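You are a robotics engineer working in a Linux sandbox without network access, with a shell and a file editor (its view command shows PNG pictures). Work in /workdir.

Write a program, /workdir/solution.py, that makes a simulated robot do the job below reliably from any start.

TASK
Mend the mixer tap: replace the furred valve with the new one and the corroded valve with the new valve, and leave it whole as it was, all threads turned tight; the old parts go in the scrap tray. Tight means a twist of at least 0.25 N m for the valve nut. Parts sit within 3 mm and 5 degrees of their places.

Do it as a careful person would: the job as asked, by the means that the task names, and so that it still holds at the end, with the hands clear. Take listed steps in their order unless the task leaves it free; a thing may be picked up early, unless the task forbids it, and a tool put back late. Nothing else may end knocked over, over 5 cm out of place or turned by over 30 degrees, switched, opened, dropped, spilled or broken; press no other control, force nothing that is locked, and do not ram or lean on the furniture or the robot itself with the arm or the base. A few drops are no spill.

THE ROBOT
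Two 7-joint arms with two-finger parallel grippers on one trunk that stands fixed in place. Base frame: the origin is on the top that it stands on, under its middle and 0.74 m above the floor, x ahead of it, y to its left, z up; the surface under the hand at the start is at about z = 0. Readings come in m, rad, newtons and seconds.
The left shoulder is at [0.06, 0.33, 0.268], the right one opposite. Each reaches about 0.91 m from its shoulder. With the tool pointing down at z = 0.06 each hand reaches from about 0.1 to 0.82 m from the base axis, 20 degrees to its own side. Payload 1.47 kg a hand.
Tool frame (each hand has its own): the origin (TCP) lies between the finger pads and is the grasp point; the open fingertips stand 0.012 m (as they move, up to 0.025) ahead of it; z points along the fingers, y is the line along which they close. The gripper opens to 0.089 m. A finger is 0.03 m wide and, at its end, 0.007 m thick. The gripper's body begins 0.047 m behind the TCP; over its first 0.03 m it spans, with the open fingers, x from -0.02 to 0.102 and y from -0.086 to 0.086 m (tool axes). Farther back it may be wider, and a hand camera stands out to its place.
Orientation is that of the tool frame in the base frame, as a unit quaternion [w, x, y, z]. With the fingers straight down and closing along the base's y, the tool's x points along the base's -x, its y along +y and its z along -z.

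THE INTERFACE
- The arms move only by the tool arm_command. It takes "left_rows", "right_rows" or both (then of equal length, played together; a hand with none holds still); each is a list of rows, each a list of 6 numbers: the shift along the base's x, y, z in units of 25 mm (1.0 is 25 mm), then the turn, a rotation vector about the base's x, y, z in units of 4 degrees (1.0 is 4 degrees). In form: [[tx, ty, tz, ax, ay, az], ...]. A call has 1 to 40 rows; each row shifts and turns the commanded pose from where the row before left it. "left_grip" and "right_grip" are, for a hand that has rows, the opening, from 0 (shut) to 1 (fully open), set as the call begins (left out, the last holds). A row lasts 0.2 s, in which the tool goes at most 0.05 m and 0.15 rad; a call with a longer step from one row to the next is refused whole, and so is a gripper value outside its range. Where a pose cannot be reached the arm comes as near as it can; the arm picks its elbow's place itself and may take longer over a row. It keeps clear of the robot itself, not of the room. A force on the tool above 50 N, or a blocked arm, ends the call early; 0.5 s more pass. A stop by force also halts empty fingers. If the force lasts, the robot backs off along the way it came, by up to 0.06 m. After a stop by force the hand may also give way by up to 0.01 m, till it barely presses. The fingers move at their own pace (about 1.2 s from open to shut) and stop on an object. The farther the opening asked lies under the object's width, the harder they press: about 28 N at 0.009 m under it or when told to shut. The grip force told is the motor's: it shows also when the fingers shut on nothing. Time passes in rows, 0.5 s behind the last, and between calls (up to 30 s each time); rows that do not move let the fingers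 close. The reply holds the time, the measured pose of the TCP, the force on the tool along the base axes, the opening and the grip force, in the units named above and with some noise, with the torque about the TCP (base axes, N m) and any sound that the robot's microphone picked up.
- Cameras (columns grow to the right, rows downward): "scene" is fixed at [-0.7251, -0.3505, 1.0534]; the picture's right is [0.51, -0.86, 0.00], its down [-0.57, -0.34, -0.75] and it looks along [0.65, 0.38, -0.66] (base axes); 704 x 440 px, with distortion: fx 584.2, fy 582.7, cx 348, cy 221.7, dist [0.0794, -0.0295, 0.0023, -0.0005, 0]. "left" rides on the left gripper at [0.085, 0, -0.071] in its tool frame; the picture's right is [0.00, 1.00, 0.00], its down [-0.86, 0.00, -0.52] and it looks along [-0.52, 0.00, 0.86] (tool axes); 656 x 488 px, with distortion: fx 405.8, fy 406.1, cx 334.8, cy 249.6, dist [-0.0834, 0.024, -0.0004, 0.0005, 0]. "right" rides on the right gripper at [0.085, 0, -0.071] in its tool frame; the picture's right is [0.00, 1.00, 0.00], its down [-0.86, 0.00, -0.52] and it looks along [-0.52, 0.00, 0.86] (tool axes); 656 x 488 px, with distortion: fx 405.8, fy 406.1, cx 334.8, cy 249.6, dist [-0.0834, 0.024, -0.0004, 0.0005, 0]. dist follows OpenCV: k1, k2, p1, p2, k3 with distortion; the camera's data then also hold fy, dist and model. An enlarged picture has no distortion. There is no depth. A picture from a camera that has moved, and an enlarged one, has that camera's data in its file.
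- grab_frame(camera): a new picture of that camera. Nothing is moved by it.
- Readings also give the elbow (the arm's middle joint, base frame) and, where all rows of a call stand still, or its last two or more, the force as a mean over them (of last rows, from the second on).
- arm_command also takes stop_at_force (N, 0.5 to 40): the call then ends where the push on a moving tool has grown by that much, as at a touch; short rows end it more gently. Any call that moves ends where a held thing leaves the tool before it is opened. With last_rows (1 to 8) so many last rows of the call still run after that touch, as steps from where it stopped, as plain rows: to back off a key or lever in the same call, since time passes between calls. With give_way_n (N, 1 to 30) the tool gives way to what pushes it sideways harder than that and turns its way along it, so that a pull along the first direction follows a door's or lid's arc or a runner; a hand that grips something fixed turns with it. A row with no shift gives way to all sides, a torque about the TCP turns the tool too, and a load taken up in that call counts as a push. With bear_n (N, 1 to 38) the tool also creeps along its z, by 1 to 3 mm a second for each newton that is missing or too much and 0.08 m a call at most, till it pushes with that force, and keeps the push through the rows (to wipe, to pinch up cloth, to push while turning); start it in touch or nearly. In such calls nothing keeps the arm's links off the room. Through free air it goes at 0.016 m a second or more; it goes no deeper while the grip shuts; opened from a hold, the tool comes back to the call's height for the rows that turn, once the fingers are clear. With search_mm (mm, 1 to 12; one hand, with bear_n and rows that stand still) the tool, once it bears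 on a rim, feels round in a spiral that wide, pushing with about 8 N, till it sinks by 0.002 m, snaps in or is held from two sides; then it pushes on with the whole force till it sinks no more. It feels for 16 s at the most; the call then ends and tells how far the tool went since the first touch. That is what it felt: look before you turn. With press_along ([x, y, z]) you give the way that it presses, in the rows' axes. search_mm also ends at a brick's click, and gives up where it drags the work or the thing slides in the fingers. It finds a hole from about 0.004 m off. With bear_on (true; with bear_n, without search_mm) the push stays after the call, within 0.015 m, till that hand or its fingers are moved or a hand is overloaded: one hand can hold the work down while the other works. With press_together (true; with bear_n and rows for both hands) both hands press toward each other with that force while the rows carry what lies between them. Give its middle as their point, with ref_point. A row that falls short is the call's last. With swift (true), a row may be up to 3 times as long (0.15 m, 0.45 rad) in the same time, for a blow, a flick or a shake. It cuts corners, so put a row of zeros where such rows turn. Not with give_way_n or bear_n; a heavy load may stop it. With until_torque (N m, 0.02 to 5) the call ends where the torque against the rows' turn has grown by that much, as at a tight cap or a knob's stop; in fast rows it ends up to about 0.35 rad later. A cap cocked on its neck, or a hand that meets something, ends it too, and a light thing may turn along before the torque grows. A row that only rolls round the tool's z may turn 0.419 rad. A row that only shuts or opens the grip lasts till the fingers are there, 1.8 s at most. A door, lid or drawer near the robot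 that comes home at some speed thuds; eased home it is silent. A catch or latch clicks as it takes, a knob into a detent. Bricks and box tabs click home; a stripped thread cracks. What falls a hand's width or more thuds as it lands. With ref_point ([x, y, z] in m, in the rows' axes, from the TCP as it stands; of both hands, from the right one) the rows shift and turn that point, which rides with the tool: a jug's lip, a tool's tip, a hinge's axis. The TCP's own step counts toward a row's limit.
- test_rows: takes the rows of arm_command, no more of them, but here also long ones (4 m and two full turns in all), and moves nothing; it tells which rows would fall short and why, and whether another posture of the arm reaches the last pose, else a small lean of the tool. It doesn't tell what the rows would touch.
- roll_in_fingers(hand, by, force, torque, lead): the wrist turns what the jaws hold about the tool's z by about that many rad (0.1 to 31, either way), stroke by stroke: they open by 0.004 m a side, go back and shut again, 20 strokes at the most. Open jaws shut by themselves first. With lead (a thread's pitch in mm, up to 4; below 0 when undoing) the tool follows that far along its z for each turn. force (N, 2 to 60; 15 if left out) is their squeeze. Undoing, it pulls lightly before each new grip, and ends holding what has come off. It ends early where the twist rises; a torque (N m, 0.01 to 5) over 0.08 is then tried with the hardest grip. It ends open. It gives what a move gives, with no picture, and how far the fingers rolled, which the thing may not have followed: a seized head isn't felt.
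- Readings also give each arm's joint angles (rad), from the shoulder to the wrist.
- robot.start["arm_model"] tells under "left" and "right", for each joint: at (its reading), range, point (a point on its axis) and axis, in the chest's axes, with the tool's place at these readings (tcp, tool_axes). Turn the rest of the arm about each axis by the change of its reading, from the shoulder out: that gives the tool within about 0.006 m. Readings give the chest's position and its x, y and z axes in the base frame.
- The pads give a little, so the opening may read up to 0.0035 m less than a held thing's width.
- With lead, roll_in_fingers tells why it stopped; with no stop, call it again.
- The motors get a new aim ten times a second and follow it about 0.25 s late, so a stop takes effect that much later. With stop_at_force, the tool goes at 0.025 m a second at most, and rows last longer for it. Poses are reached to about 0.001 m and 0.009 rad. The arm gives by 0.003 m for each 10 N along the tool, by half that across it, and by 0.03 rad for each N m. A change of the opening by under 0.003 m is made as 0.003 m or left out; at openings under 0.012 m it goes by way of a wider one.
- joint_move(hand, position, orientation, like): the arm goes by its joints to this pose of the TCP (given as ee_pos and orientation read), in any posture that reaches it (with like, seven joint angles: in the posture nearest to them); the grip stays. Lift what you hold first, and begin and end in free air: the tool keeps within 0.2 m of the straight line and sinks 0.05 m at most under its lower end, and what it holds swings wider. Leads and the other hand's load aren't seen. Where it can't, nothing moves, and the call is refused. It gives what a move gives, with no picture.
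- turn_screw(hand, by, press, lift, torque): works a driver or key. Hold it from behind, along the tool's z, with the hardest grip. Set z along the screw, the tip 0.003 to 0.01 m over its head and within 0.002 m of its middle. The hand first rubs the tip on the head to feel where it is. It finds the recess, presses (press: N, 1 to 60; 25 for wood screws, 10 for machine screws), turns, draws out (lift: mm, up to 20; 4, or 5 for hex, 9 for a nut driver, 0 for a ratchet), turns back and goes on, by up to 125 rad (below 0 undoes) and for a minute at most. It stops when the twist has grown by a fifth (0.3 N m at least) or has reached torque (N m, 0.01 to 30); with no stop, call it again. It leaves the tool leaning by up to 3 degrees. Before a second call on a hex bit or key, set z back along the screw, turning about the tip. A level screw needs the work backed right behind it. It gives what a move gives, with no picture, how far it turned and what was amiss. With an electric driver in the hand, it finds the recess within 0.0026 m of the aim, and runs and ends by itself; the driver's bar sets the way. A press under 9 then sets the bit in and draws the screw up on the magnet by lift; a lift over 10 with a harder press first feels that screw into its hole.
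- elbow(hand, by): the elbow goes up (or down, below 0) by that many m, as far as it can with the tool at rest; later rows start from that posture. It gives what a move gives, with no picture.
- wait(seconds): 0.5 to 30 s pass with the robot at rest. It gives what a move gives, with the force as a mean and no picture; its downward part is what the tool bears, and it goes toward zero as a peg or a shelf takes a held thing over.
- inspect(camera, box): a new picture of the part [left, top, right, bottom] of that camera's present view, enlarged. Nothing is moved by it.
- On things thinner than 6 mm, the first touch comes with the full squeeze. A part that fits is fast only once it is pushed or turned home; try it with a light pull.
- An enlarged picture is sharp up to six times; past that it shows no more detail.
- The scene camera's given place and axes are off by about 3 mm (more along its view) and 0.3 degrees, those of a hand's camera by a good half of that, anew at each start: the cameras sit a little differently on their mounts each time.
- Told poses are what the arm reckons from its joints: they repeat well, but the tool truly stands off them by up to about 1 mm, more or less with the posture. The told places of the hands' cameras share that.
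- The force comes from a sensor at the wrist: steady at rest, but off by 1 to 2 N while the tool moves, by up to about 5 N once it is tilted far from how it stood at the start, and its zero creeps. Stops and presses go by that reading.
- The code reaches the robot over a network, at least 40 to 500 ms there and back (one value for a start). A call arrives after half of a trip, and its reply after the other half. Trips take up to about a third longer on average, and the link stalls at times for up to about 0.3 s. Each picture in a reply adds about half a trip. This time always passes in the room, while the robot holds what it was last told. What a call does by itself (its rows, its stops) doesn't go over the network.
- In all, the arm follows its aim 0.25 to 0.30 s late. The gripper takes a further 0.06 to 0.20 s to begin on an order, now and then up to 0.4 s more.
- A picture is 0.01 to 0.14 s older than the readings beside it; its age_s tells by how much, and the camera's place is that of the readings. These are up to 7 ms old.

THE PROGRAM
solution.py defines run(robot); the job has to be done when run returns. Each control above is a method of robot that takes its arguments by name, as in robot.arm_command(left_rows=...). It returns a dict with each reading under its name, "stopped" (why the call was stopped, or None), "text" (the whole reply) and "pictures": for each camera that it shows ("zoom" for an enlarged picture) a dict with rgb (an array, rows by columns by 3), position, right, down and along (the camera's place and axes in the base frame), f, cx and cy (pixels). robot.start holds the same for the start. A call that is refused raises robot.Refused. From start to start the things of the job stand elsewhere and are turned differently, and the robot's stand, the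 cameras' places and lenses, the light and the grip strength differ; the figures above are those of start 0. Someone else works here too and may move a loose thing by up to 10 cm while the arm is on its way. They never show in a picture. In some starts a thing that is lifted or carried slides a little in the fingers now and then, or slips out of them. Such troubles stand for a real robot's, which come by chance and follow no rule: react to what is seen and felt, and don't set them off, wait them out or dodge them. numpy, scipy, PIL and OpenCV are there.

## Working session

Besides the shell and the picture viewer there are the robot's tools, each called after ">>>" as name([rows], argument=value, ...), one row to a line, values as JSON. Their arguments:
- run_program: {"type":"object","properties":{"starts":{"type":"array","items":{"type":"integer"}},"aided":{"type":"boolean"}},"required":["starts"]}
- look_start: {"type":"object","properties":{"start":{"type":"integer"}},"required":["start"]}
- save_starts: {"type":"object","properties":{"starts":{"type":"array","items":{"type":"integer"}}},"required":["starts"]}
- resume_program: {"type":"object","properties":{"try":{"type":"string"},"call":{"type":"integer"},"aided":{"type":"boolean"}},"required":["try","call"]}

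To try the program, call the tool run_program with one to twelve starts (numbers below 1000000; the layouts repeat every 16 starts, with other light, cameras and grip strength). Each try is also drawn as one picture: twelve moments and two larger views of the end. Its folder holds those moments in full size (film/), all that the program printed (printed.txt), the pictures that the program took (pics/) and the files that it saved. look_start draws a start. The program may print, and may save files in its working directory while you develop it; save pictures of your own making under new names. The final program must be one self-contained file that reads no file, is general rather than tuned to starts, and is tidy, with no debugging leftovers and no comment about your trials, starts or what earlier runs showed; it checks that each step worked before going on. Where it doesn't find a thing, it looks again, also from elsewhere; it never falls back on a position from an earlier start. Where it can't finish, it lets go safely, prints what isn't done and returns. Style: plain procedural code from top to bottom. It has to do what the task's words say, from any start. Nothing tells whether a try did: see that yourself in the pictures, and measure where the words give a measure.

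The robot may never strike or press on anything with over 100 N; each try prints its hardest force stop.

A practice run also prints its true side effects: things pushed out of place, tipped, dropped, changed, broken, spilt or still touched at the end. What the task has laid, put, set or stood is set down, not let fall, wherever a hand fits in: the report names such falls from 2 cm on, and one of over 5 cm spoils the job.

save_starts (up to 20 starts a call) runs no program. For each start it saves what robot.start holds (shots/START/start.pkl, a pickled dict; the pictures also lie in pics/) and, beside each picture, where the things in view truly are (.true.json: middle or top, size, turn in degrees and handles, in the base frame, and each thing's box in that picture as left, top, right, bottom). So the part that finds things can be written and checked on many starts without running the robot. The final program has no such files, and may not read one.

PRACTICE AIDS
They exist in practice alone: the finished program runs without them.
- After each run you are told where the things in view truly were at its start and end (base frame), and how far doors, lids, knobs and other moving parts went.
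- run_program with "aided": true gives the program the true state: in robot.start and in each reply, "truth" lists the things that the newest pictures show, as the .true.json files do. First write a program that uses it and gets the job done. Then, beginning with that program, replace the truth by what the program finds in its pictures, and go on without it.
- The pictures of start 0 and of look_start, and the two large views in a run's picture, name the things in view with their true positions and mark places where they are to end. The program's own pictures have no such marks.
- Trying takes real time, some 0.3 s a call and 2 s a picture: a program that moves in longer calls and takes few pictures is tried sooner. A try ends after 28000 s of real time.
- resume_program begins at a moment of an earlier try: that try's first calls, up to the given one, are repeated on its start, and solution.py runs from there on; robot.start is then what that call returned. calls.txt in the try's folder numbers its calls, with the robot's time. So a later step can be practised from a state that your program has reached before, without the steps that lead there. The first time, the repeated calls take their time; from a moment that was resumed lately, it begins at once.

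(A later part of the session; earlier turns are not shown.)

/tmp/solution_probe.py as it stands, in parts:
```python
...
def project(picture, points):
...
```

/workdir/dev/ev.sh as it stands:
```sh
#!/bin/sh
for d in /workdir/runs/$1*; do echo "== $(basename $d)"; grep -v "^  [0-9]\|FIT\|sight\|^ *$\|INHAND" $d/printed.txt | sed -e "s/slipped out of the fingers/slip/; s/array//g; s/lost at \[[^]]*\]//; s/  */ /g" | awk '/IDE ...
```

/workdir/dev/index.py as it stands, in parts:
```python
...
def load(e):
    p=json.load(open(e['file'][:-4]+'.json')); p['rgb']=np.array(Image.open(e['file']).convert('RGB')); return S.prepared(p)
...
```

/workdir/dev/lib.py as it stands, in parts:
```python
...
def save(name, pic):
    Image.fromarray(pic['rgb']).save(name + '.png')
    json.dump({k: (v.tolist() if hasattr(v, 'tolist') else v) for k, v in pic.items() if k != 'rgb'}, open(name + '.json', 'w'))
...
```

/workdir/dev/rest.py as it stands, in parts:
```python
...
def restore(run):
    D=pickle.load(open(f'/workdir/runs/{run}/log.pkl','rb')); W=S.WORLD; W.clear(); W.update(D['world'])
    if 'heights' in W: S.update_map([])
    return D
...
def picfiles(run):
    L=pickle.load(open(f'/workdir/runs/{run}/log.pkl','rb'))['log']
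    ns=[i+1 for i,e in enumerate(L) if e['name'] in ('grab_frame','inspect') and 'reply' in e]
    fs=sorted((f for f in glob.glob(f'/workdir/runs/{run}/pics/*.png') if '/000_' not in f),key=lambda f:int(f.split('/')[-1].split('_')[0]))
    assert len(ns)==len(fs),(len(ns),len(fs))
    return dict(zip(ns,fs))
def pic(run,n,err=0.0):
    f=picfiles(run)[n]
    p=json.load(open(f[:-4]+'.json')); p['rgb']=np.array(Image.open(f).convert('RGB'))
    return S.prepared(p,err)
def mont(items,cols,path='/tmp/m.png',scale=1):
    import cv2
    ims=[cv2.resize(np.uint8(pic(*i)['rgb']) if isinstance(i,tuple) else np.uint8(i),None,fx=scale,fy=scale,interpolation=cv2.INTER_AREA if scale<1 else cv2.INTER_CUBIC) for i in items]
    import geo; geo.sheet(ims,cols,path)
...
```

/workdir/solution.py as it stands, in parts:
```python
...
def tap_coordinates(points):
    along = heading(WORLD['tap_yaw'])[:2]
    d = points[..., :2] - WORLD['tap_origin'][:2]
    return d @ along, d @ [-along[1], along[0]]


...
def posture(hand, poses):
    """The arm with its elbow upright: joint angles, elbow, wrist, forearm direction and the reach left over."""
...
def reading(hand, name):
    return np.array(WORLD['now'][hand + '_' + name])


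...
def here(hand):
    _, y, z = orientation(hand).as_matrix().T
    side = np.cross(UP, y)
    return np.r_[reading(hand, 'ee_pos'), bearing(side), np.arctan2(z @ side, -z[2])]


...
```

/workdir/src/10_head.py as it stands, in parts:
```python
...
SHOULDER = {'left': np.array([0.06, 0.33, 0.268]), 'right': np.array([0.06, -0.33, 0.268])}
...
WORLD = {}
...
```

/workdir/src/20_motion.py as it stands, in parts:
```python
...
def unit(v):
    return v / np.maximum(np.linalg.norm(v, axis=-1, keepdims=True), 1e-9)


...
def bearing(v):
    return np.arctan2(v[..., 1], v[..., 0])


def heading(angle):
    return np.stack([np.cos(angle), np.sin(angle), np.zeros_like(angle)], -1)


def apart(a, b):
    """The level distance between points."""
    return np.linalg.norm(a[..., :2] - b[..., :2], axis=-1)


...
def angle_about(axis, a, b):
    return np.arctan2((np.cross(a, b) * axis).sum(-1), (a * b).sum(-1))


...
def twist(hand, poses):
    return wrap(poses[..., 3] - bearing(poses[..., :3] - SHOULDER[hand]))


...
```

```bash
cd /workdir; dev/ev.sh 030
```

```text
== 030_start26
D the hot head slip | id0.76  -> bench [0.4972 0.4416 0.0162] tilt 180 truth ('hot tap head', [0.494, 0.441, 0.017], 173, -123.0)
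D the hot shroud slip |  -> loose [0.2551 0.3398 0.1172] tilt 0 truth ('tap shroud', [0.255, 0.34, 0.117], 0, -90.0)
D the hot nut slip | id1.41  -> bench [0.4268 0.344 0.0078] tilt 0 truth None
D the hot valve slip |  -> loose [0.2551 0.3398 0.121 ] tilt 0 truth ('new valve', [0.319, 0.332, 0.033], 0, -114.0)
the hot valve was not between the fingers |  -> loose [0.2551 0.3398 0.121 ] tilt 0 truth ('new valve', [0.319, 0.332, 0.033], 0, -114.0)
the hot valve was not between the fingers | id0.26 id0.38 id0.25 id0.00 id0.24 id0.33 id0.21 id0.00 id0.33 id0.26 id0.33 id0.29 id0.35 id0.28 id0.24 id0.37 id0.35 id0.37 id0.27 id0.23 id0.25 id0.00 id0.26 id0.55  -> bench [ 0.4505
the hot valve was not between the fingers | id0.27 id0.31 id0.53  -> bench [0.3826 0.0299 0.012 ] tilt 90 truth ('new valve', [0.319, 0.332, 0.033], 0, -114.0)
not finished: the right arm was stopped on its way | cpu 298 | 

== 030_start49
D the hot head slip | id0.85  -> bench [ 0.3713 -0.1493 0.0213] tilt 90 truth ('hot tap head', [0.371, -0.148, 0.022], 90, 13.0)
D the hot shroud slip | id0.36 id1.01  -> bench [ 0.5564 -0.1379 0.0152] tilt 0 truth ('tap shroud', [0.556, -0.139, 0.015], 0, -6.0)
the hot nut slip | id0.82  -> bench [0.3486 0.1111 0.0078] tilt 180 truth ('valve nut', [0.347, 0.11, 0.008], 180, 101.0)
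D the hot valve slip |  -> loose [ 0.2062 -0.1095 0.121 ] tilt 0 truth ('new valve', [0.27, -0.134, 0.033], 0, -26.0)
D the hot nut slip | id1.39  -> bench [ 0.3702 -0.0241 0.0078] tilt 0 truth ('valve nut', [0.369, -0.025, 0.008], 0, -42.0)
the hot head did not go home | id0.94  -> bench [ 0.3495 -0.0608 0.0162] tilt 0 truth ('hot tap head', [0.35, -0.061, 0.016], 0, -135.0)
D the cold head slip |  -> loose [ 0.2066 -0.2895 0.1498] tilt 0 truth ('cold tap head', [0.205, -0.29, 0.151], 0, -94.0)
the cold shroud was not between the fingers |  -> loose [ 0.2066 -0.2895 0.1172] tilt 0 truth ('tap shroud', [0.205, -0.29, 0.117], 0, -90.0)
D the cold shroud slip |  -> loose [ 0.2066 -0.2895 0.1172] tilt 0 truth ('tap shroud', [0.205, -0.29, 0.117], 0, -96.0)
D the cold nut slip |  -> loose [ 0.2066 -0.2895 0.116 ] tilt 0 truth None
the cold nut slip | id1.40  -> bench [0.3371 0.0245 0.0078] tilt 0 truth ('valve nut', [0.337, 0.024, 0.008], 0, 14.0)
D the cold valve slip |  -> loose [ 0.2066 -0.2895 0.121 ] tilt 0 truth ('new valve', [0.21, 0.177, 0.033], 0, -136.0)
the cold valve was not between the fingers |  -> loose [ 0.2066 -0.2895 0.121 ] tilt 0 truth ('new valve', [0.21, 0.177, 0.033], 0, -136.0)
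the cold valve was not between the fingers | id0.45 id0.62  -> bench [ 0.3567 -0.2887 0.0314] tilt 90 truth ('furred valve', [0.272, -0.543, 0.037], 0, 43.0)
not finished: the cold valve cannot be reached | cpu 150 | 

== 030_start55
D the hot head slip | id1.10  -> bench [0.3469 0.031 0.0162] tilt 0 truth ('hot tap head', [0.349, 0.033, 0.016], 0, -89.0)
D the hot shroud slip |  -> loose [ 0.2039 -0.0107 0.1172] tilt 0 truth ('tap shroud', [0.205, -0.01, 0.117], 0, -90.0)
D the hot nut slip | id0.94  -> bench [ 0.4216 -0.1442 0.0078] tilt 180 truth ('valve nut', [0.424, -0.142, 0.008], 180, 128.0)
D the hot valve slip | id0.68  -> bench [ 0.2367 -0.3791 0.0265] tilt 70 truth ('furred valve', [0.238, -0.379, 0.026], 70, 39.0)
D the new valve slip |  -> loose [ 0.2039 -0.0107 0.121 ] tilt 0 truth ('new valve', [0.205, -0.01, 0.121], 0, -131.0)
the cold head slip | id1.07  -> bench [0.3013 0.0001 0.0162] tilt 0 truth ('cold tap head', [0.302, 0.0, 0.016], 0, -59.0)
D the cold nut slip |  -> loose [ 0.2047 -0.1895 0.116 ] tilt 0 truth None
the cold nut was not between the fingers |  -> loose [ 0.2047 -0.1895 0.116 ] tilt 0 truth None
the cold nut was not between the fingers | id0.19 id0.41  -> bench [ 0.422 -0.0108 0.0337] tilt 0 truth ('valve nut', [0.421, -0.009, 0.021], 105, -153.0)
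D the cold valve slip |  -> loose [ 0.2047 -0.1895 0.121 ] tilt 0 truth ('new valve', [0.205, -0.01, 0.121], 0, -131.0)
the cold valve was not between the fingers |  -> loose [ 0.2047 -0.1895 0.121 ] tilt 0 truth ('new valve', [0.205, -0.01, 0.121], 0, -131.0)
the cold valve was not between the fingers | id0.43 id0.44 id0.26 id0.57  -> bench [ 0.641 -0.2088 0.012 ] tilt 90 truth ('corroded valve', [0.642, -0.208, 0.012], 90, 14.0)
D the new valve slip | id0.66  -> bench [0.0281 0.1078 0.033 ] tilt 0 truth ('new valve', [0.029, 0.108, 0.033], 0, -29.0)
the cold nut is not where it was | id0.48 id0.49  -> bench [ 0.4242 -0.0101 0.0334] tilt 20 truth None
the cold nut is not where it was | id0.54 id0.38  -> loose [ 0.203 -0.1921 0.1179] tilt 11 truth ('valve nut', [0.421, -0.009, 0.021], 105, -153.0)
the cold nut was not between the fingers | id0.38 id0.41  -> bench [ 0.4218 -0.014 0.0301] tilt 0 truth ('valve nut', [0.421, -0.009, 0.021], 105, -153.0)
the cold nut is not where it was | id0.54 id0.41  -> bench [ 0.4253 -0.0086 0.0318] tilt 40 truth ('valve nut', [0.421, -0.009, 0.021], 105, -153.0)
the cold nut is not where it was | id0.47 id0.45 id0.36 id0.40 id0.13  -> lost [ 0.4253 -0.0086 0.0318] tilt 40 truth None
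not finished: the cold nut was not found again | cpu 302 | 

== 030_start65
D the hot shroud slip | id0.85  -> bench [0.3484 0.0028 0.0152] tilt 180 truth ('tap shroud', [0.35, 0.004, 0.016], 180, 80.0)
D the hot nut slip |  -> loose [ 0.2042 -0.11 0.116 ] tilt 0 truth None
the hot nut was not between the fingers |  -> loose [ 0.2042 -0.11 0.116 ] tilt 0 truth None
the hot nut was not between the fingers | id1.44  -> bench [ 0.3084 -0.1017 0.0078] tilt 0 truth None
D the hot valve slip |  -> loose [ 0.2042 -0.11 0.121 ] tilt 0 truth ('new valve', [0.27, -0.134, 0.033], 0, -26.0)
D the new valve slip | id0.72  -> bench [ 0.272 -0.1113 0.033 ] tilt 0 truth ('new valve', [0.27, -0.134, 0.033], 0, -26.0)
D the hot head slip |  -> loose [ 0.2042 -0.11 0.1498] tilt 0 truth ('hot tap head', [0.205, -0.11, 0.151], 0, -91.0)
D the cold shroud slip |  -> loose [ 0.2041 -0.2899 0.1172] tilt 0 truth ('tap shroud', [0.205, -0.29, 0.117], 0, -93.0)
D the cold valve slip | id0.60 id0.29  -> bench [ 0.2945 -0.5982 0.0284] tilt 66 truth ('corroded valve', [0.292, -0.598, 0.028], 66, 9.0)
D the new valve slip |  -> loose [ 0.2041 -0.2899 0.121 ] tilt 0 truth ('new valve', [0.205, -0.29, 0.121], 0, -92.0)
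cpu 129 | 
```

```bash
cd /workdir && grep -n "DROP hot valve" runs/030_start26/printed.txt; tail -14 runs/030_start26/printed.txt | sed 's/head pan, tilt: [^]]*]//' | cut -c1-230; grep -B6 -A3 "DROP hot valve" runs/030_start26/printed.txt | sed 's/head pan, tilt: [^]]*]//' | cut -c1-200
```

```text
148:   DROP hot valve [ 0.255  0.339  0.184  1.093 -0.192]
  663 r 1156 12 [0.3198 -0.1446 0.1373 75 40] j3 -0.57 F[-0.1 -0.4 -0.8] Tz 0.02 op 0.0245 g 28 travel<park<scrap the right forearm leant on something, up to 177 N |  | hardest press of base, trunk or arm so far: 174 N | stops so 
not finished: the right arm was stopped on its way
  665 r 1161 8 [0.3209 -0.1442 0.1705 75 0] j3 0.12 F[0.0 -0.3 -0.6] Tz 0.01 op 0.0245 g 28 travel<park<stand_back  | hardest press of base, trunk or arm so far: 174 N | stops so far: 1
  666 r 1162 JM [0.3138 -0.1365 0.1699 75 -0] j3 0.01 F[-0.2 -0.5 -0.6] Tz 0.01 op 0.0245 g 28 travel<park<stand_back  | hardest press of base, trunk or arm so far: 174 N | stops so far: 1
  668 r 1165 12 [0.3147 -0.1351 0.1700 75 1] j3 -0.90 F[-0.2 -0.4 -0.6] Tz 0.01 op 0.0245 g 28 travel<park<stand_back the right forearm leant on something, up to 74 N |  | hardest press of base, trunk or arm so far: 174 N | stops 
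  669 r 1171 40 [0.3141 -0.1348 0.0422 75 0] j3 -1.39 F[-0.1 -0.4 -0.7] Tz 0.00 op 0.0245 g 28 feel_down<stand_back  | hardest press of base, trunk or arm so far: 174 N | stops so far: 2 | stopped in row 27 (right hand): touch
  670 r 1172 18 [0.3143 -0.1347 0.0407 75 1] j3 -1.41 F[0.1 -0.4 -0.6] Tz 0.01 op 0.0245 g 27 feel_down<stand_back  | hardest press of base, trunk or arm so far: 174 N | stops so far: 2 | stopped in row 2 (right hand): touch
  671 r 1173 18 [0.3143 -0.1350 0.0394 75 1] j3 -1.41 F[0.0 -0.3 -0.6] Tz 0.01 op 0.0240 g 28 feel_down<stand_back  | hardest press of base, trunk or arm so far: 174 N | stops so far: 2 | stopped in row 2 (right hand): touch
  672 r 1174 1 [0.3144 -0.1350 0.0394 75 1] j3 -1.41 F[0.0 -0.3 0.0] Tz 0.01 op 0.0439 g 0 set_jaws<stand_back  | hardest press of base, trunk or arm so far: 174 N | stops so far: 2
  674 r 1177 5 [0.3147 -0.1347 0.1403 75 0] j3 -0.97 F[0.0 -0.7 -0.3] Tz 0.01 op 0.0439 g 0 retire<withdraw<stand_back  | hardest press of base, trunk or arm so far: 174 N | stops so far: 2
  675 r 1179 JM [0.3375 -0.1701 0.1391 68 -0] j3 -0.00 F[-0.1 -0.5 0.0] Tz 0.02 op 0.0439 g 0 retire<withdraw<stand_back  | hardest press of base, trunk or arm so far: 174 N | stops so far: 2
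  677 r 1181 9 [0.3544 -0.1600 0.3810 68 0] j3 0.00 F[-0.1 -0.3 -0.3] Tz 0.00 op 0.0439 g 0 retire<withdraw<stand_back  | hardest press of base, trunk or arm so far: 174 N | stops so far: 2
cpu 298
                                                                                                                                                                                                                                      
  174 l 271 9 [0.2552 0.3400 0.2287 60 0] j3 0.01 F[-0.2 -1.1 0.2] Tz -0.01 op 0.0389 g 0 travel<go_over<pick_up<scrap 
  176 l 277 27 [0.2557 0.3399 0.1426 60 -0] j3 0.01 F[-0.3 -1.2 0.3] Tz 0.00 op 0.0389 g 0 feel_down<close_on<pick_up<scrap 
  177 l 279 1 [0.2554 0.3401 0.1426 60 -0] j3 0.01 F[-0.5 -1.0 0.3] Tz 0.00 op 0.0161 g 27 set_jaws<close_on<pick_up<scrap 
  178 l 282 11 [0.2555 0.3402 0.1630 60 -0] j3 0.00 F[-0.1 -0.8 -0.4] Tz -0.01 op 0.0161 g 28 straight<pick_up<scrap 
  179 l 283 2 [0.2551 0.3399 0.1837 60 0] j3 0.01 F[-0.2 -1.1 -0.1] Tz 0.00 op 0.0161 g 28 straight<pick_up<scrap 
  181 l 286 3 [0.2551 0.3394 0.1837 63 -11] j3 -0.41 F[-0.3 -1.5 0.6] Tz 0.08 op 0.0276 g 0 straight<pick_up<scrap 
   DROP hot valve [ 0.255  0.339  0.184  1.093 -0.192]
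  182 l 287 1 [0.2551 0.3394 0.1837 63 -11] j3 -0.41 F[-0.3 -1.6 0.4] Tz 0.08 op 0.0389 g 0 set_jaws<check_hold<straight<pick_up 
  183 l 289 5 [0.2557 0.3396 0.2201 62 -11] j3 -0.15 F[-0.4 -1.2 0.0] Tz -0.02 op 0.0389 g 0 straight<check_hold<straight<pick_up  | heard: thud
the hot valve slipped out of the fingers
```

View /workdir/runs/030_start26/film.png

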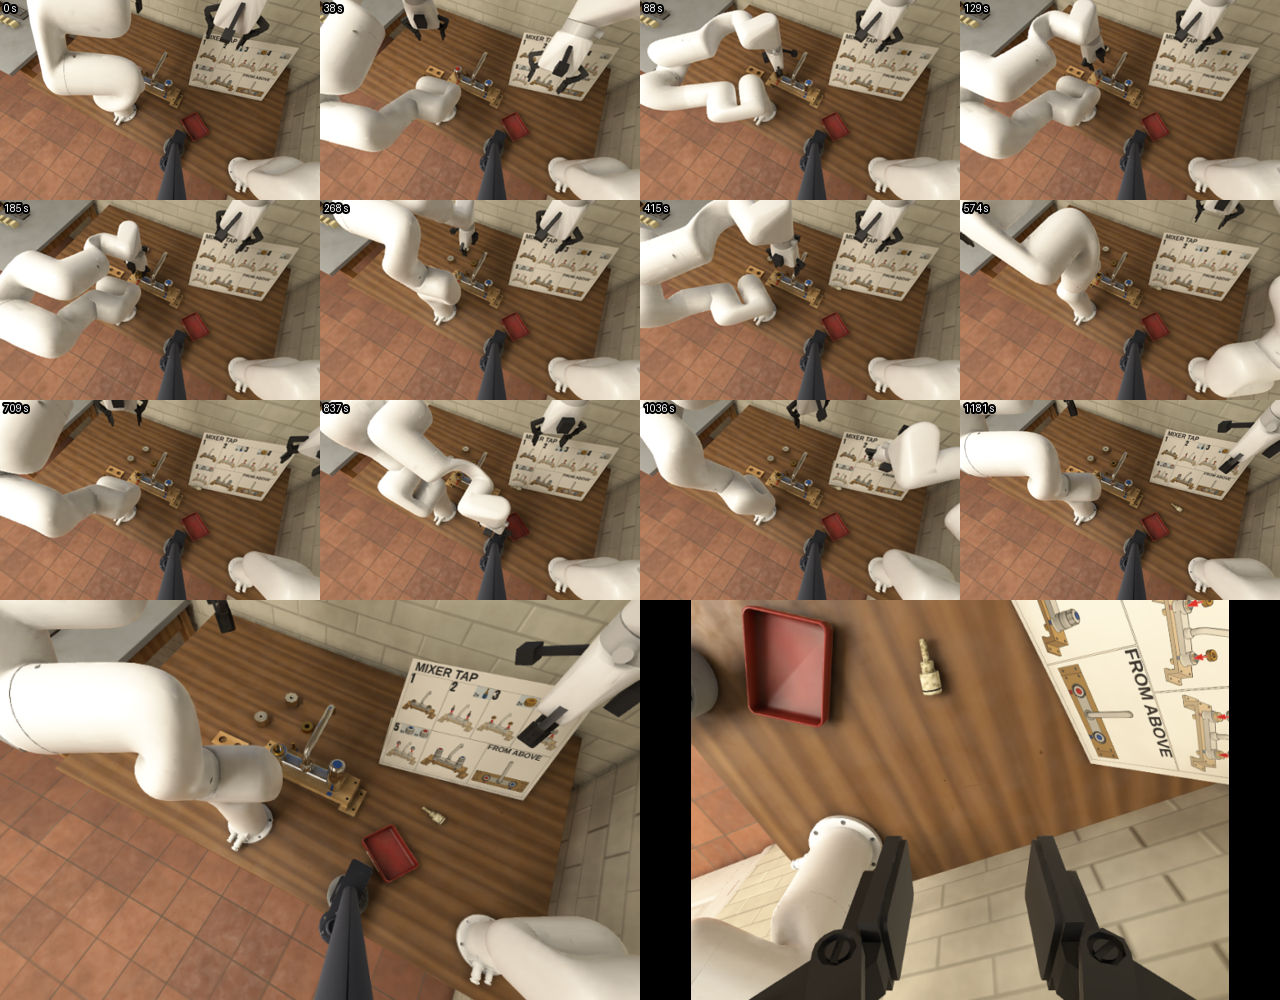

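```bash
cd /workdir && grep -l "'elbow'" old/*/* dev/*.py runs/*/solution.py 2>/dev/null | head; grep -h "leant\|hardest press" runs/*/printed.txt | grep -c leant; grep -l leant runs/*/printed.txt; sed -n '/^  65[0-9] /,/^  663 /p' runs/030_start26/printed.txt | sed 's/head pan, tilt: [^]]*]//' | cut -c1-170
cat > dev/el.py <<'E'
from rest import *
import os
rows=[]
for d in sorted(glob.glob('/workdir/runs/02[4-8]*')+glob.glob('/workdir/runs/0[3-9]*')):
    run=os.path.basename(d); D=pickle.load(open(d+'/log.pkl','rb')); W=S.WORLD; W.clear(); W.update(D['world'])
    if 'tap_origin' not in W: continue
    prev={}
    for n,e in enumerate(D['log']):
        if 'reply' not in e or e['name'] not in('arm_command','joint_move'): continue
        W['now'].update({k:v for k,v in e['reply'].items() if k.startswith(S.HANDS)})
        a=e['args']; h=a.get('hand') or ('left' if 'left_rows' in a else 'right'); p=S.here(h)
        j,el,wr,fore,_=S.posture(h,p[None]); real=S.reading(h,'elbow'); u,w=S.tap_coordinates(real); um,wm=S.tap_coordinates(el[0])
        rows.append(dict(run=run,n=n+1,h=h,pose=p,j=S.reading(h,'joint angles'),jm=j[0],el=real,elm=el[0],wr=wr[0],gap=min(0.78-u,0.54-w),gapm=min(0.78-um,0.54-wm),name=e['name'],who=e['who'],prev=prev.get(h),nrows=len(a.get(h+'_rows',[]))))
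        prev[h]=rows[-1]['j']
pickle.dump(rows,open('/tmp/el.pkl','wb'))
print(len(rows))
dev=np.array([np.linalg.norm(r['el']-r['elm']) for r in rows]); print('dev pct',np.percentile(dev,[50,90,99,100]))
best={}
for r in rows:
    if r['run'] not in best or r['gap']<best[r['run']]['gap']: best[r['run']]=r
for r in sorted(best.values(),key=lambda r:r['gap'])[:10]: print(r['run'],r['n'],r['h'],'gap %.3f model %.3f'%(r['gap'],r['gapm']),r['pose'],'j3 %.2f'%r['j'][2],r['who'])
E
cd dev && python3 el.py
```

```text
dev/b1.py
dev/t1.py
dev/t2.py
runs/017_start9/solution.py
runs/018_start9/solution.py
runs/019_start0/solution.py
runs/019_start5/solution.py
runs/020_start16/solution.py
runs/020_start21/solution.py
8
runs/029_start49/printed.txt
runs/030_start26/printed.txt
  650 r 1135 27 [0.3722 0.0770 0.1018 102 -35] j3 0.42 F[-0.3 -0.3 -0.5] Tz 0.06 op 0.0384 g 0 travel<go_over<pick_up<scrap 
  652 pic right snap<look_again<pick_up<scrap
   FIT hot valve [0.3841 0.032  0.012 ] score 0.69 truth ('new valve', [0.319, 0.332, 0.033], 0)
  653 r 1136 1 [0.3747 0.0786 0.1027 102 -35] j3 0.42 F[-0.1 -0.3 -0.1] Tz 0.06 op 0.0384 g 0 straight<pick_up<scrap 
  654 r 1140 27 [0.3822 0.0428 0.0495 102 -35] j3 0.40 F[-0.2 -0.5 0.0] Tz 0.06 op 0.0384 g 0 feel_down<close_on<pick_up<scrap  | stopped in row 15 (right hand): touch
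  655 r 1141 14 [0.3824 0.0404 0.0464 102 -35] j3 0.40 F[-0.1 -0.4 -0.2] Tz 0.06 op 0.0384 g 0 feel_down<close_on<pick_up<scrap  | stopped in row 3 (right hand): touch
  656 r 1144 13 [0.3843 0.0297 0.0316 102 -35] j3 0.39 F[-1.2 -0.4 1.7] Tz 0.09 op 0.0384 g 0 feel_down<close_on<pick_up<scrap 
  657 r 1146 1 [0.3843 0.0291 0.0310 102 -35] j3 0.39 F[-0.1 -0.2 -0.1] Tz 0.05 op 0.0245 g 28 set_jaws<close_on<pick_up<scrap 
  658 r 1147 4 [0.3850 0.0297 0.0758 102 -35] j3 0.41 F[0.0 -0.4 -0.9] Tz 0.05 op 0.0245 g 28 straight<pick_up<scrap 
  660 r 1150 8 [0.2737 -0.0940 0.1405 102 -0] j3 0.34 F[0.0 -0.4 -0.7] Tz 0.01 op 0.0245 g 28 travel<park<scrap 
  661 r 1152 JM [0.3175 -0.1413 0.1396 75 0] j3 0.01 F[-0.2 -0.3 -0.7] Tz 0.02 op 0.0245 g 28 travel<park<scrap 
  663 r 1156 12 [0.3198 -0.1446 0.1373 75 40] j3 -0.57 F[-0.1 -0.4 -0.8] Tz 0.02 op 0.0245 g 28 travel<park<scrap the right forearm leant on something, up to 177 N |  | h
14741
dev pct [0.006 0.047 0.166 0.348]
030_start26 668 right gap 0.031 model 0.150 [ 0.315 -0.135  0.17   1.313  0.01 ] j3 -0.90 travel<park<stand_back
027_start53 257 left gap 0.074 model 0.074 [ 0.122 -0.098  0.221 -0.986  0.34 ] j3 -0.01 straight<check_hold<travel<park
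026_start22 340 left gap 0.104 model 0.119 [ 0.401  0.332  0.38  -0.883  0.002] j3 -0.10 retire<make_room<travel<view
024_start2 85 left gap 0.107 model 0.098 [ 0.23  -0.009  0.178 -1.304 -0.006] j3 0.25 travel<park<strip
028_start58 517 right gap 0.116 model 0.110 [ 0.171 -0.03   0.219  1.05   0.002] j3 0.10 travel<scrap
025_start34 23 left gap 0.128 model 0.129 [ 0.514  0.208  0.381 -1.431  0.   ] j3 -0.14 make_room<travel<measure_column
024_start14 27 right gap 0.138 model 0.183 [ 0.143 -0.143  0.372  2.092  0.284] j3 -0.13 travel<view<survey
025_start42 52 right gap 0.141 model 0.142 [ 0.147 -0.034  0.375 -0.524  0.54 ] j3 0.50 travel<view<survey
026_start48 253 right gap 0.141 model 0.140 [ 0.057 -0.116  0.154  1.576  0.016] j3 0.18 travel<view<_seek<seek
025_start32 189 right gap 0.145 model 0.145 [ 0.058 -0.123  0.338  1.582 -0.001] j3 0.02 travel<go_over<pick_up<fit
```

```bash
cd /workdir && grep leant runs/029_start49/printed.txt | cut -c1-250 | head -3; grep -n -B3 -A8 "'elbow'" runs/020_start16/solution.py | head -50; grep -h "elbow" runs/020_start16/printed.txt runs/019_start0/printed.txt | head -8 | cut -c1-200; python3 - <<'E'
import pickle,numpy as np
np.set_printoptions(suppress=True,precision=2,linewidth=200)
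R=pickle.load(open('/tmp/el.pkl','rb'))
R=[r for r in R if r['prev'] is not None]
# biggest single-call changes of j3
R2=sorted([r for r in R if r['name']=='arm_command'],key=lambda r:-abs(r['j'][2])+abs(r['prev'][2]))
for r in R2[:25]: print(r['run'],r['n'],r['h'][0],r['nrows'],'pose',r['pose'],'prev',r['prev'],'now',r['j'],'model',r['jm'][[4,5,6]],r['who'][:22])
E
```

```text
  104 l 187 40 [0.5195 0.4034 0.0715 9 74] j3 0.57 F[1.2 0.3 -0.3] Tz -0.01 op 0.0387 g 0  the left forearm leant on something, up to 52 N | head pan, tilt: [-0.578, 1.168] | hardest press of base, trunk or arm so far: 52 N | stops so far: 1
  106 l 190 40 [0.5191 0.4062 0.0603 9 74] j3 0.57 F[1.1 0.1 -0.3] Tz 0.02 op 0.0387 g 0  the left forearm leant on something, up to 46 N | head pan, tilt: [-0.578, 1.168] | hardest press of base, trunk or arm so far: 52 N | stops so far: 2
  108 l 194 40 [0.5183 0.4088 0.0729 9 75] j3 0.59 F[0.9 0.3 -0.1] Tz -0.02 op 0.0387 g 0  the left forearm leant on something, up to 53 N | head pan, tilt: [-0.578, 1.168] | hardest press of base, trunk or arm so far: 53 N | stops so far: 3
773-        if name == 'joint_move': h = a['hand']; print('  jm', h, r['t'], here(h), reading(h, 'joint angles'), np.array(a['like']), [l for l in r['text'].split('\n') if not l.startswith(('left', 'right', 'chest', 't:'))])
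774-        if name == 'arm_command':
775-            h = 'left' if 'left_rows' in a else 'right'
776:            print('  mv', h, r['t'], len(a[h + '_rows']), here(h), reading(h, 'joint angles')[[0, 1, 2, 6]], reading(h, 'elbow'), r['stopped'] or '', 'SHORT' if 'out of reach' in r['text'] else '')
777-        if name == 'grab_frame': print('  pic', a['camera'])
778-        return r
779-    pictures = [find_tap()]
780-    print('tap', WORLD['tap_origin'], np.degrees(WORLD['tap_yaw']), len(pictures))
781-    survey(pictures, 2)
782-    print('tray', WORLD.get('tray'), [p['foot'] for p in WORLD['parts']], time.process_time())
783-    pickle.dump({k: v for k, v in WORLD.items() if k in ('heights', 'bare', 'tap_origin', 'tap_yaw', 'tray', 'parts')}, open('world.pkl', 'wb'))
  elbow {'hand': 'right', 'by': 0.06464969231499001} [-1.052 -0.859 -0.147  2.332  0.353  1.962 -2.091]
  elbow {'hand': 'right', 'by': 0.03777215442741755} [-1.223 -0.461  2.468  1.175  0.806  1.726 -1.787]
  elbow {'hand': 'right', 'by': 0.012582193632757756} [-1.421  1.002  2.981  2.505  0.323  1.34  -1.033]
028_start64 528 l 33 pose [ 0.44  0.36  0.09 -2.35  1.09] prev [ 0.11 -0.38 -0.17  2.89  0.18  1.07  0.36] now [ 1.97 -1.16 -2.03  1.65 -0.24  1.75 -2.21] model [ 0.39  1.81 -2.83] travel<park<fit
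028_start49 268 r 40 pose [ 0.35 -0.12  0.12 -1.85  1.19] prev [ 0.58 -0.28  0.1   2.53 -0.19  1.06 -0.79] now [-1.34 -1.28  1.87  1.66  0.28  1.9   2.08] model [-0.38  1.95  2.84] travel<go_over<pick_up
028_start64 316 l 28 pose [ 0.37  0.48  0.09 -1.57  1.09] prev [ 0.06  0.09 -0.19  2.4   0.24  1.12  0.27] now [ 1.18 -1.07 -1.94  2.09 -0.14  1.38 -2.08] model [ 0.6   1.58 -2.77] travel<park<scrap
030_start49 613 l 3 pose [ 0.21 -0.29  0.21 -1.83  0.  ] prev [ 1.32  0.6   0.03  1.23 -0.02  1.31 -0.49] now [ 2.    0.95 -1.22  1.21  0.87  1.51 -0.91] model [ 0.    1.27 -0.5 ] travel<go_over<pick_up
027_start53 640 r 20 pose [0.36 0.02 0.13 0.78 0.7 ] prev [ 0.41  0.29  0.48  1.98 -0.16  0.92 -1.66] now [-0.56 -0.38  1.64  2.51  2.09  0.12 -1.62] model [ 0.4  -0.36 -0.21] travel<go_over<pick_up
027_start53 211 r 15 pose [ 0.26 -0.18  0.14 -0.79  0.49] prev [-0.26 -0.45 -0.    2.04  0.    1.55  0.07] now [ 0.09 -1.03  1.07  2.89  0.43  1.    1.37] model [-0.55  1.05  2.15] travel<go_over<pick_up
027_start28 343 r 37 pose [ 0.5   0.1   0.09 -0.78  1.07] prev [ 0.7   0.62 -0.06  1.71 -0.65  0.7  -1.54] now [ 1.75  1.31 -1.11  1.35  0.03  1.18  1.79] model [-0.99  1.49  2.28] travel<park<fit
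028_start49 379 l 30 pose [ 0.42  0.03  0.14 -0.78  0.  ] prev [ 0.22 -0.01  0.09  2.88  2.28  0.9  -2.91] now [-0.36  0.22  1.08  2.17 -0.25  0.88  0.09] model [ 0.    0.85 -0.09] travel<go_over<pick_up
028_start58 196 l 32 pose [ 0.34  0.34  0.13 -2.09  0.54] prev [ 0.21 -0.35 -0.45  2.67  0.05  0.95  0.81] now [ 1.12 -0.96 -1.38  2.52 -0.48  1.27 -1.83] model [ 0.37  1.22 -2.62] travel<view<search<see
027_start40 217 l 23 pose [-0.03  0.14  0.08 -0.77  0.96] prev [ 1.93 -1.    0.03  2.2   0.02  1.94  1.18] now [ 1.98 -0.36  0.94  2.98 -0.65  1.    2.57] model [-0.88  1.19  2.76] travel<go_over<pick_up
030_start26 668 r 12 pose [ 0.31 -0.14  0.17  1.31  0.01] prev [ 0.64 -0.45  0.01  2.64  0.01  0.95 -0.66] now [ 1.62 -0.73 -0.9   2.61 -0.62  1.11 -0.14] model [ 0.01  0.94 -0.67] travel<park<stand_back
027_start53 572 r 24 pose [ 0.59 -0.1   0.13  2.91  0.  ] prev [ 0.28  0.47  0.16  1.7  -0.09  0.99  2.55] now [-0.39  0.74  1.04  1.67 -0.69  1.15 -2.07] model [ 0.    0.98 -2.49] turn<unscrew<strip
030_start55 984 l 40 pose [ 0.19 -0.13  0.22 -1.31 -0.  ] prev [ 1.72 -0.74 -0.02  3.05 -0.    0.83 -2.74] now [ 0.43  0.05  0.89  2.03 -0.04  1.09  0.02] model [-0.    1.08 -0.01] travel<carry_over<put_
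027_start53 567 r 24 pose [ 0.59 -0.1   0.13  2.91  0.  ] prev [ 0.27  0.47  0.18  1.7  -0.1   0.99  2.56] now [-0.39  0.74  1.04  1.66 -0.69  1.16 -2.07] model [ 0.    0.98 -2.49] turn<unscrew<strip
027_start53 577 r 24 pose [ 0.59 -0.1   0.14  2.91  0.  ] prev [ 0.27  0.46  0.17  1.7  -0.1   0.99  2.56] now [-0.38  0.73  1.04  1.66 -0.68  1.15 -2.08] model [ 0.    0.99 -2.5 ] turn<unscrew<strip
027_start53 582 r 24 pose [ 0.59 -0.1   0.14  2.91  0.  ] prev [ 0.28  0.46  0.16  1.71 -0.08  0.98  2.54] now [-0.37  0.72  1.02  1.65 -0.66  1.16 -2.09] model [ 0.    1.   -2.49] turn<unscrew<strip
025_start32 419 l 24 pose [ 0.16  0.01  0.14  1.22 -0.  ] prev [ 1.13 -0.33  0.15  2.66  0.07  0.8  -2.55] now [ 0.26 -0.59  1.01  2.62  0.61  0.96  2.01] model [0.   0.81 2.49] turn<unscrew<strip
025_start32 424 l 24 pose [ 0.16  0.01  0.14  1.22 -0.  ] prev [ 1.15 -0.33  0.14  2.65  0.06  0.81 -2.54] now [ 0.28 -0.57  0.99  2.62  0.59  0.95  2.03] model [0.   0.81 2.5 ] turn<unscrew<strip
028_start64 724 l 20 pose [ 0.15  0.01  0.14  1.22 -0.  ] prev [ 1.15 -0.32  0.13  2.65  0.06  0.81 -2.54] now [ 0.3  -0.56  0.98  2.62  0.58  0.94  2.05] model [0.   0.81 2.5 ] turn<unscrew<strip
030_start65 721 r 28 pose [ 0.27 -0.57  0.17  3.14  0.02] prev [-0.99 -1.   -0.22  2.71  0.33  1.2  -1.21] now [-2.06 -0.94  1.06  2.55  0.8   1.3   1.62] model [-0.02  0.97  2.31] travel<view<search<see
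025_start32 429 l 24 pose [ 0.16  0.01  0.14  1.21 -0.  ] prev [ 1.16 -0.33  0.12  2.65  0.05  0.81 -2.53] now [ 0.3  -0.57  0.96  2.62  0.57  0.96  2.04] model [0.   0.83 2.49] turn<unscrew<strip
028_start64 736 l 20 pose [ 0.15  0.01  0.14  1.22 -0.01] prev [ 1.17 -0.33  0.12  2.65  0.05  0.81 -2.53] now [ 0.33 -0.55  0.95  2.63  0.56  0.94  2.06] model [0.   0.81 2.49] turn<unscrew<strip
028_start64 730 l 20 pose [ 0.15  0.01  0.14  1.21 -0.  ] prev [ 1.15 -0.33  0.13  2.66  0.05  0.81 -2.53] now [ 0.32 -0.55  0.96  2.63  0.56  0.93  2.05] model [0.   0.81 2.49] turn<unscrew<strip
025_start32 414 l 24 pose [ 0.16  0.01  0.13  1.21 -0.01] prev [ 1.09 -0.33  0.2   2.66  0.08  0.8  -2.56] now [ 0.25 -0.6   1.02  2.62  0.63  0.95  2.  ] model [0.   0.8  2.49] turn<unscrew<strip
028_start64 718 l 20 pose [ 0.15  0.01  0.13  1.21 -0.  ] prev [ 1.11 -0.32  0.17  2.65  0.07  0.81 -2.55] now [ 0.29 -0.56  0.99  2.62  0.59  0.94  2.03] model [0.   0.8  2.49] turn<unscrew<strip
```

```bash
cd /workdir && cat > dev/el2.py <<'E'
from rest import *
import matplotlib; matplotlib.use('Agg'); import matplotlib.pyplot as P
E
python3 -c "import matplotlib" 2>&1; cat > dev/el2.py <<'E'
from rest import *
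import cv2
R=pickle.load(open('/tmp/el.pkl','rb'))
X=[]
for r in R:
    sh=S.SHOULDER[r['h']]; ax=S.unit(r['wr']-sh); a=r['elm']-sh; b=r['el']-sh
    a=a-ax*(a@ax); b=b-ax*(b@ax); psi=S.angle_about(ax,a,b)
    side=np.cross(S.UP,S.heading(S.bearing(ax))); lat=(r['el']-r['elm'])@side
    tw=S.twist(r['h'],r['pose']); p=r['pose'][4]
    X.append((psi,lat,tw,p,np.sin(p)*np.sin(tw),np.sin(p)*np.cos(tw),S.apart(r['pose'],sh),r['h']=='left',r['name']=='joint_move',(r['el']-r['elm'])[2],r['jm'][6],r['jm'][4]))
X=np.array(X,float); np.save('/tmp/elX.npy',X)
img=np.full((900,1500,3),255,np.uint8)
def panel(ox,oy,x,y,xr,yr,c,t):
    cv2.rectangle(img,(ox,oy),(ox+480,oy+430),(0,0,0),1); cv2.putText(img,t,(ox+5,oy+15),0,0.5,(0,0,0))
    cv2.line(img,(ox,oy+215),(ox+480,oy+215),(200,200,200));cv2.line(img,(ox+240,oy),(ox+240,oy+430),(200,200,200))
    for a,b,k in zip(x,y,c): cv2.circle(img,(int(ox+240+240*a/xr),int(oy+215-215*b/yr)),2,(0,0,255) if k else (255,0,0),-1)
m=(X[:,8]==0); flat=m&(abs(X[:,3])<0.05); t=m&~flat
panel(5,5,X[flat,2],X[flat,1],3.2,0.35,X[flat,7],'flat: lat vs twist (red left)')
panel(505,5,X[t,2],X[t,1],3.2,0.35,X[t,7],'pitched: lat vs twist')
panel(1005,5,X[t,4],X[t,1],1,0.35,X[t,7],'pitched: lat vs side tilt')
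panel(5,455,X[flat,2],X[flat,0],3.2,1.5,X[flat,7],'flat: psi vs twist')
panel(505,455,X[t,4],X[t,0],1,1.5,X[t,7],'pitched: psi vs side tilt')
panel(1005,455,X[m,1],X[m,9],0.35,0.35,X[m,7],'dz vs lat')
cv2.imwrite('/tmp/m.png',img)
E
cd dev && python3 el2.py
```

```text
Traceback (most recent call last):
  File "<string>", line 1, in <module>
    import matplotlib
ModuleNotFoundError: No module named 'matplotlib'
```

View /tmp/m.png

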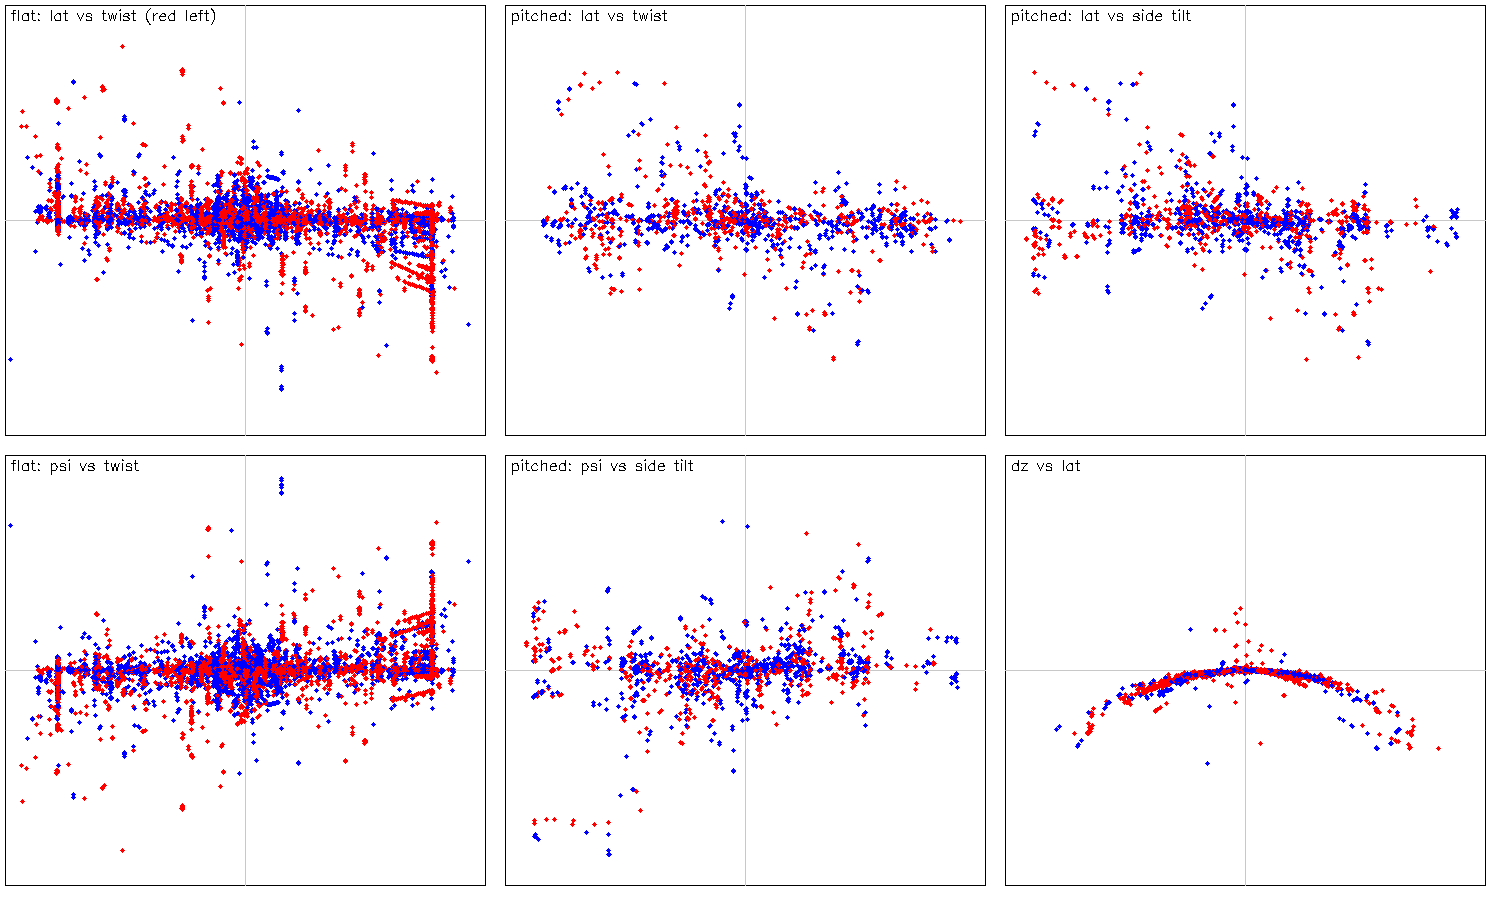

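```bash
cd /workdir && python3 - <<'E'
import sys; sys.path.insert(0,'dev')
from rest import *
import cv2
for s in (0,1,2,3,4,7,8,9,10,12,13,14):
    w=pickle.load(open(f'runs/024_start{s}/log.pkl','rb'))['world']; S.WORLD.update(w)
    print(s,[np.round([0.78-S.tap_coordinates(p)[0],0.54-S.tap_coordinates(p)[1]],2) for p in S.SHOULDER.values()])
run='030_start55'; D=restore(run); pf=picfiles(run)
ims=[]
tru=np.array([0.421,-0.009,0.021])
for k in D['seeks']:
    if k['part']['name']=='cold nut':
        for n in range(k['first'],k['last']+1):
            if n in pf:
                p=pic(run,n); px=S.project(p,tru); d=np.linalg.norm(p['position']-tru)
                if d<0.26 and 60<px[0]<596 and 60<px[1]<428 and len(ims)<10:
                    x,y=px.astype(int); ims.append(cv2.resize(np.uint8(p['rgb'][y-60:y+60,x-60:x+60]),None,fx=2.5,fy=2.5,interpolation=cv2.INTER_CUBIC)); print(n,end=' ')
mont(ims,5)
E
```

```text
0 [array([1.01, 0.63]), array([0.35, 0.64])]
1 [array([1.31, 0.68]), array([0.65, 0.68])]
2 [array([1.22, 0.11]), array([1.22, 0.77])]
3 [array([1.16, 0.73]), array([0.5 , 0.73])]
4 [array([1.06, 0.74]), array([0.4 , 0.73])]
7 [array([1.21, 0.68]), array([0.55, 0.68])]
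8 [array([1.21, 0.74]), array([0.55, 0.73])]
9 [array([1.06, 0.73]), array([0.4 , 0.73])]
10 [array([0.86, 0.74]), array([0.2 , 0.73])]
12 [array([1.11, 0.74]), array([0.45, 0.74])]
13 [array([1.16, 0.74]), array([0.5 , 0.74])]
14 [array([1.01, 0.73]), array([0.35, 0.73])]
689 697 1018 1021 1072 1075 1109 1112 1273 1276 
```

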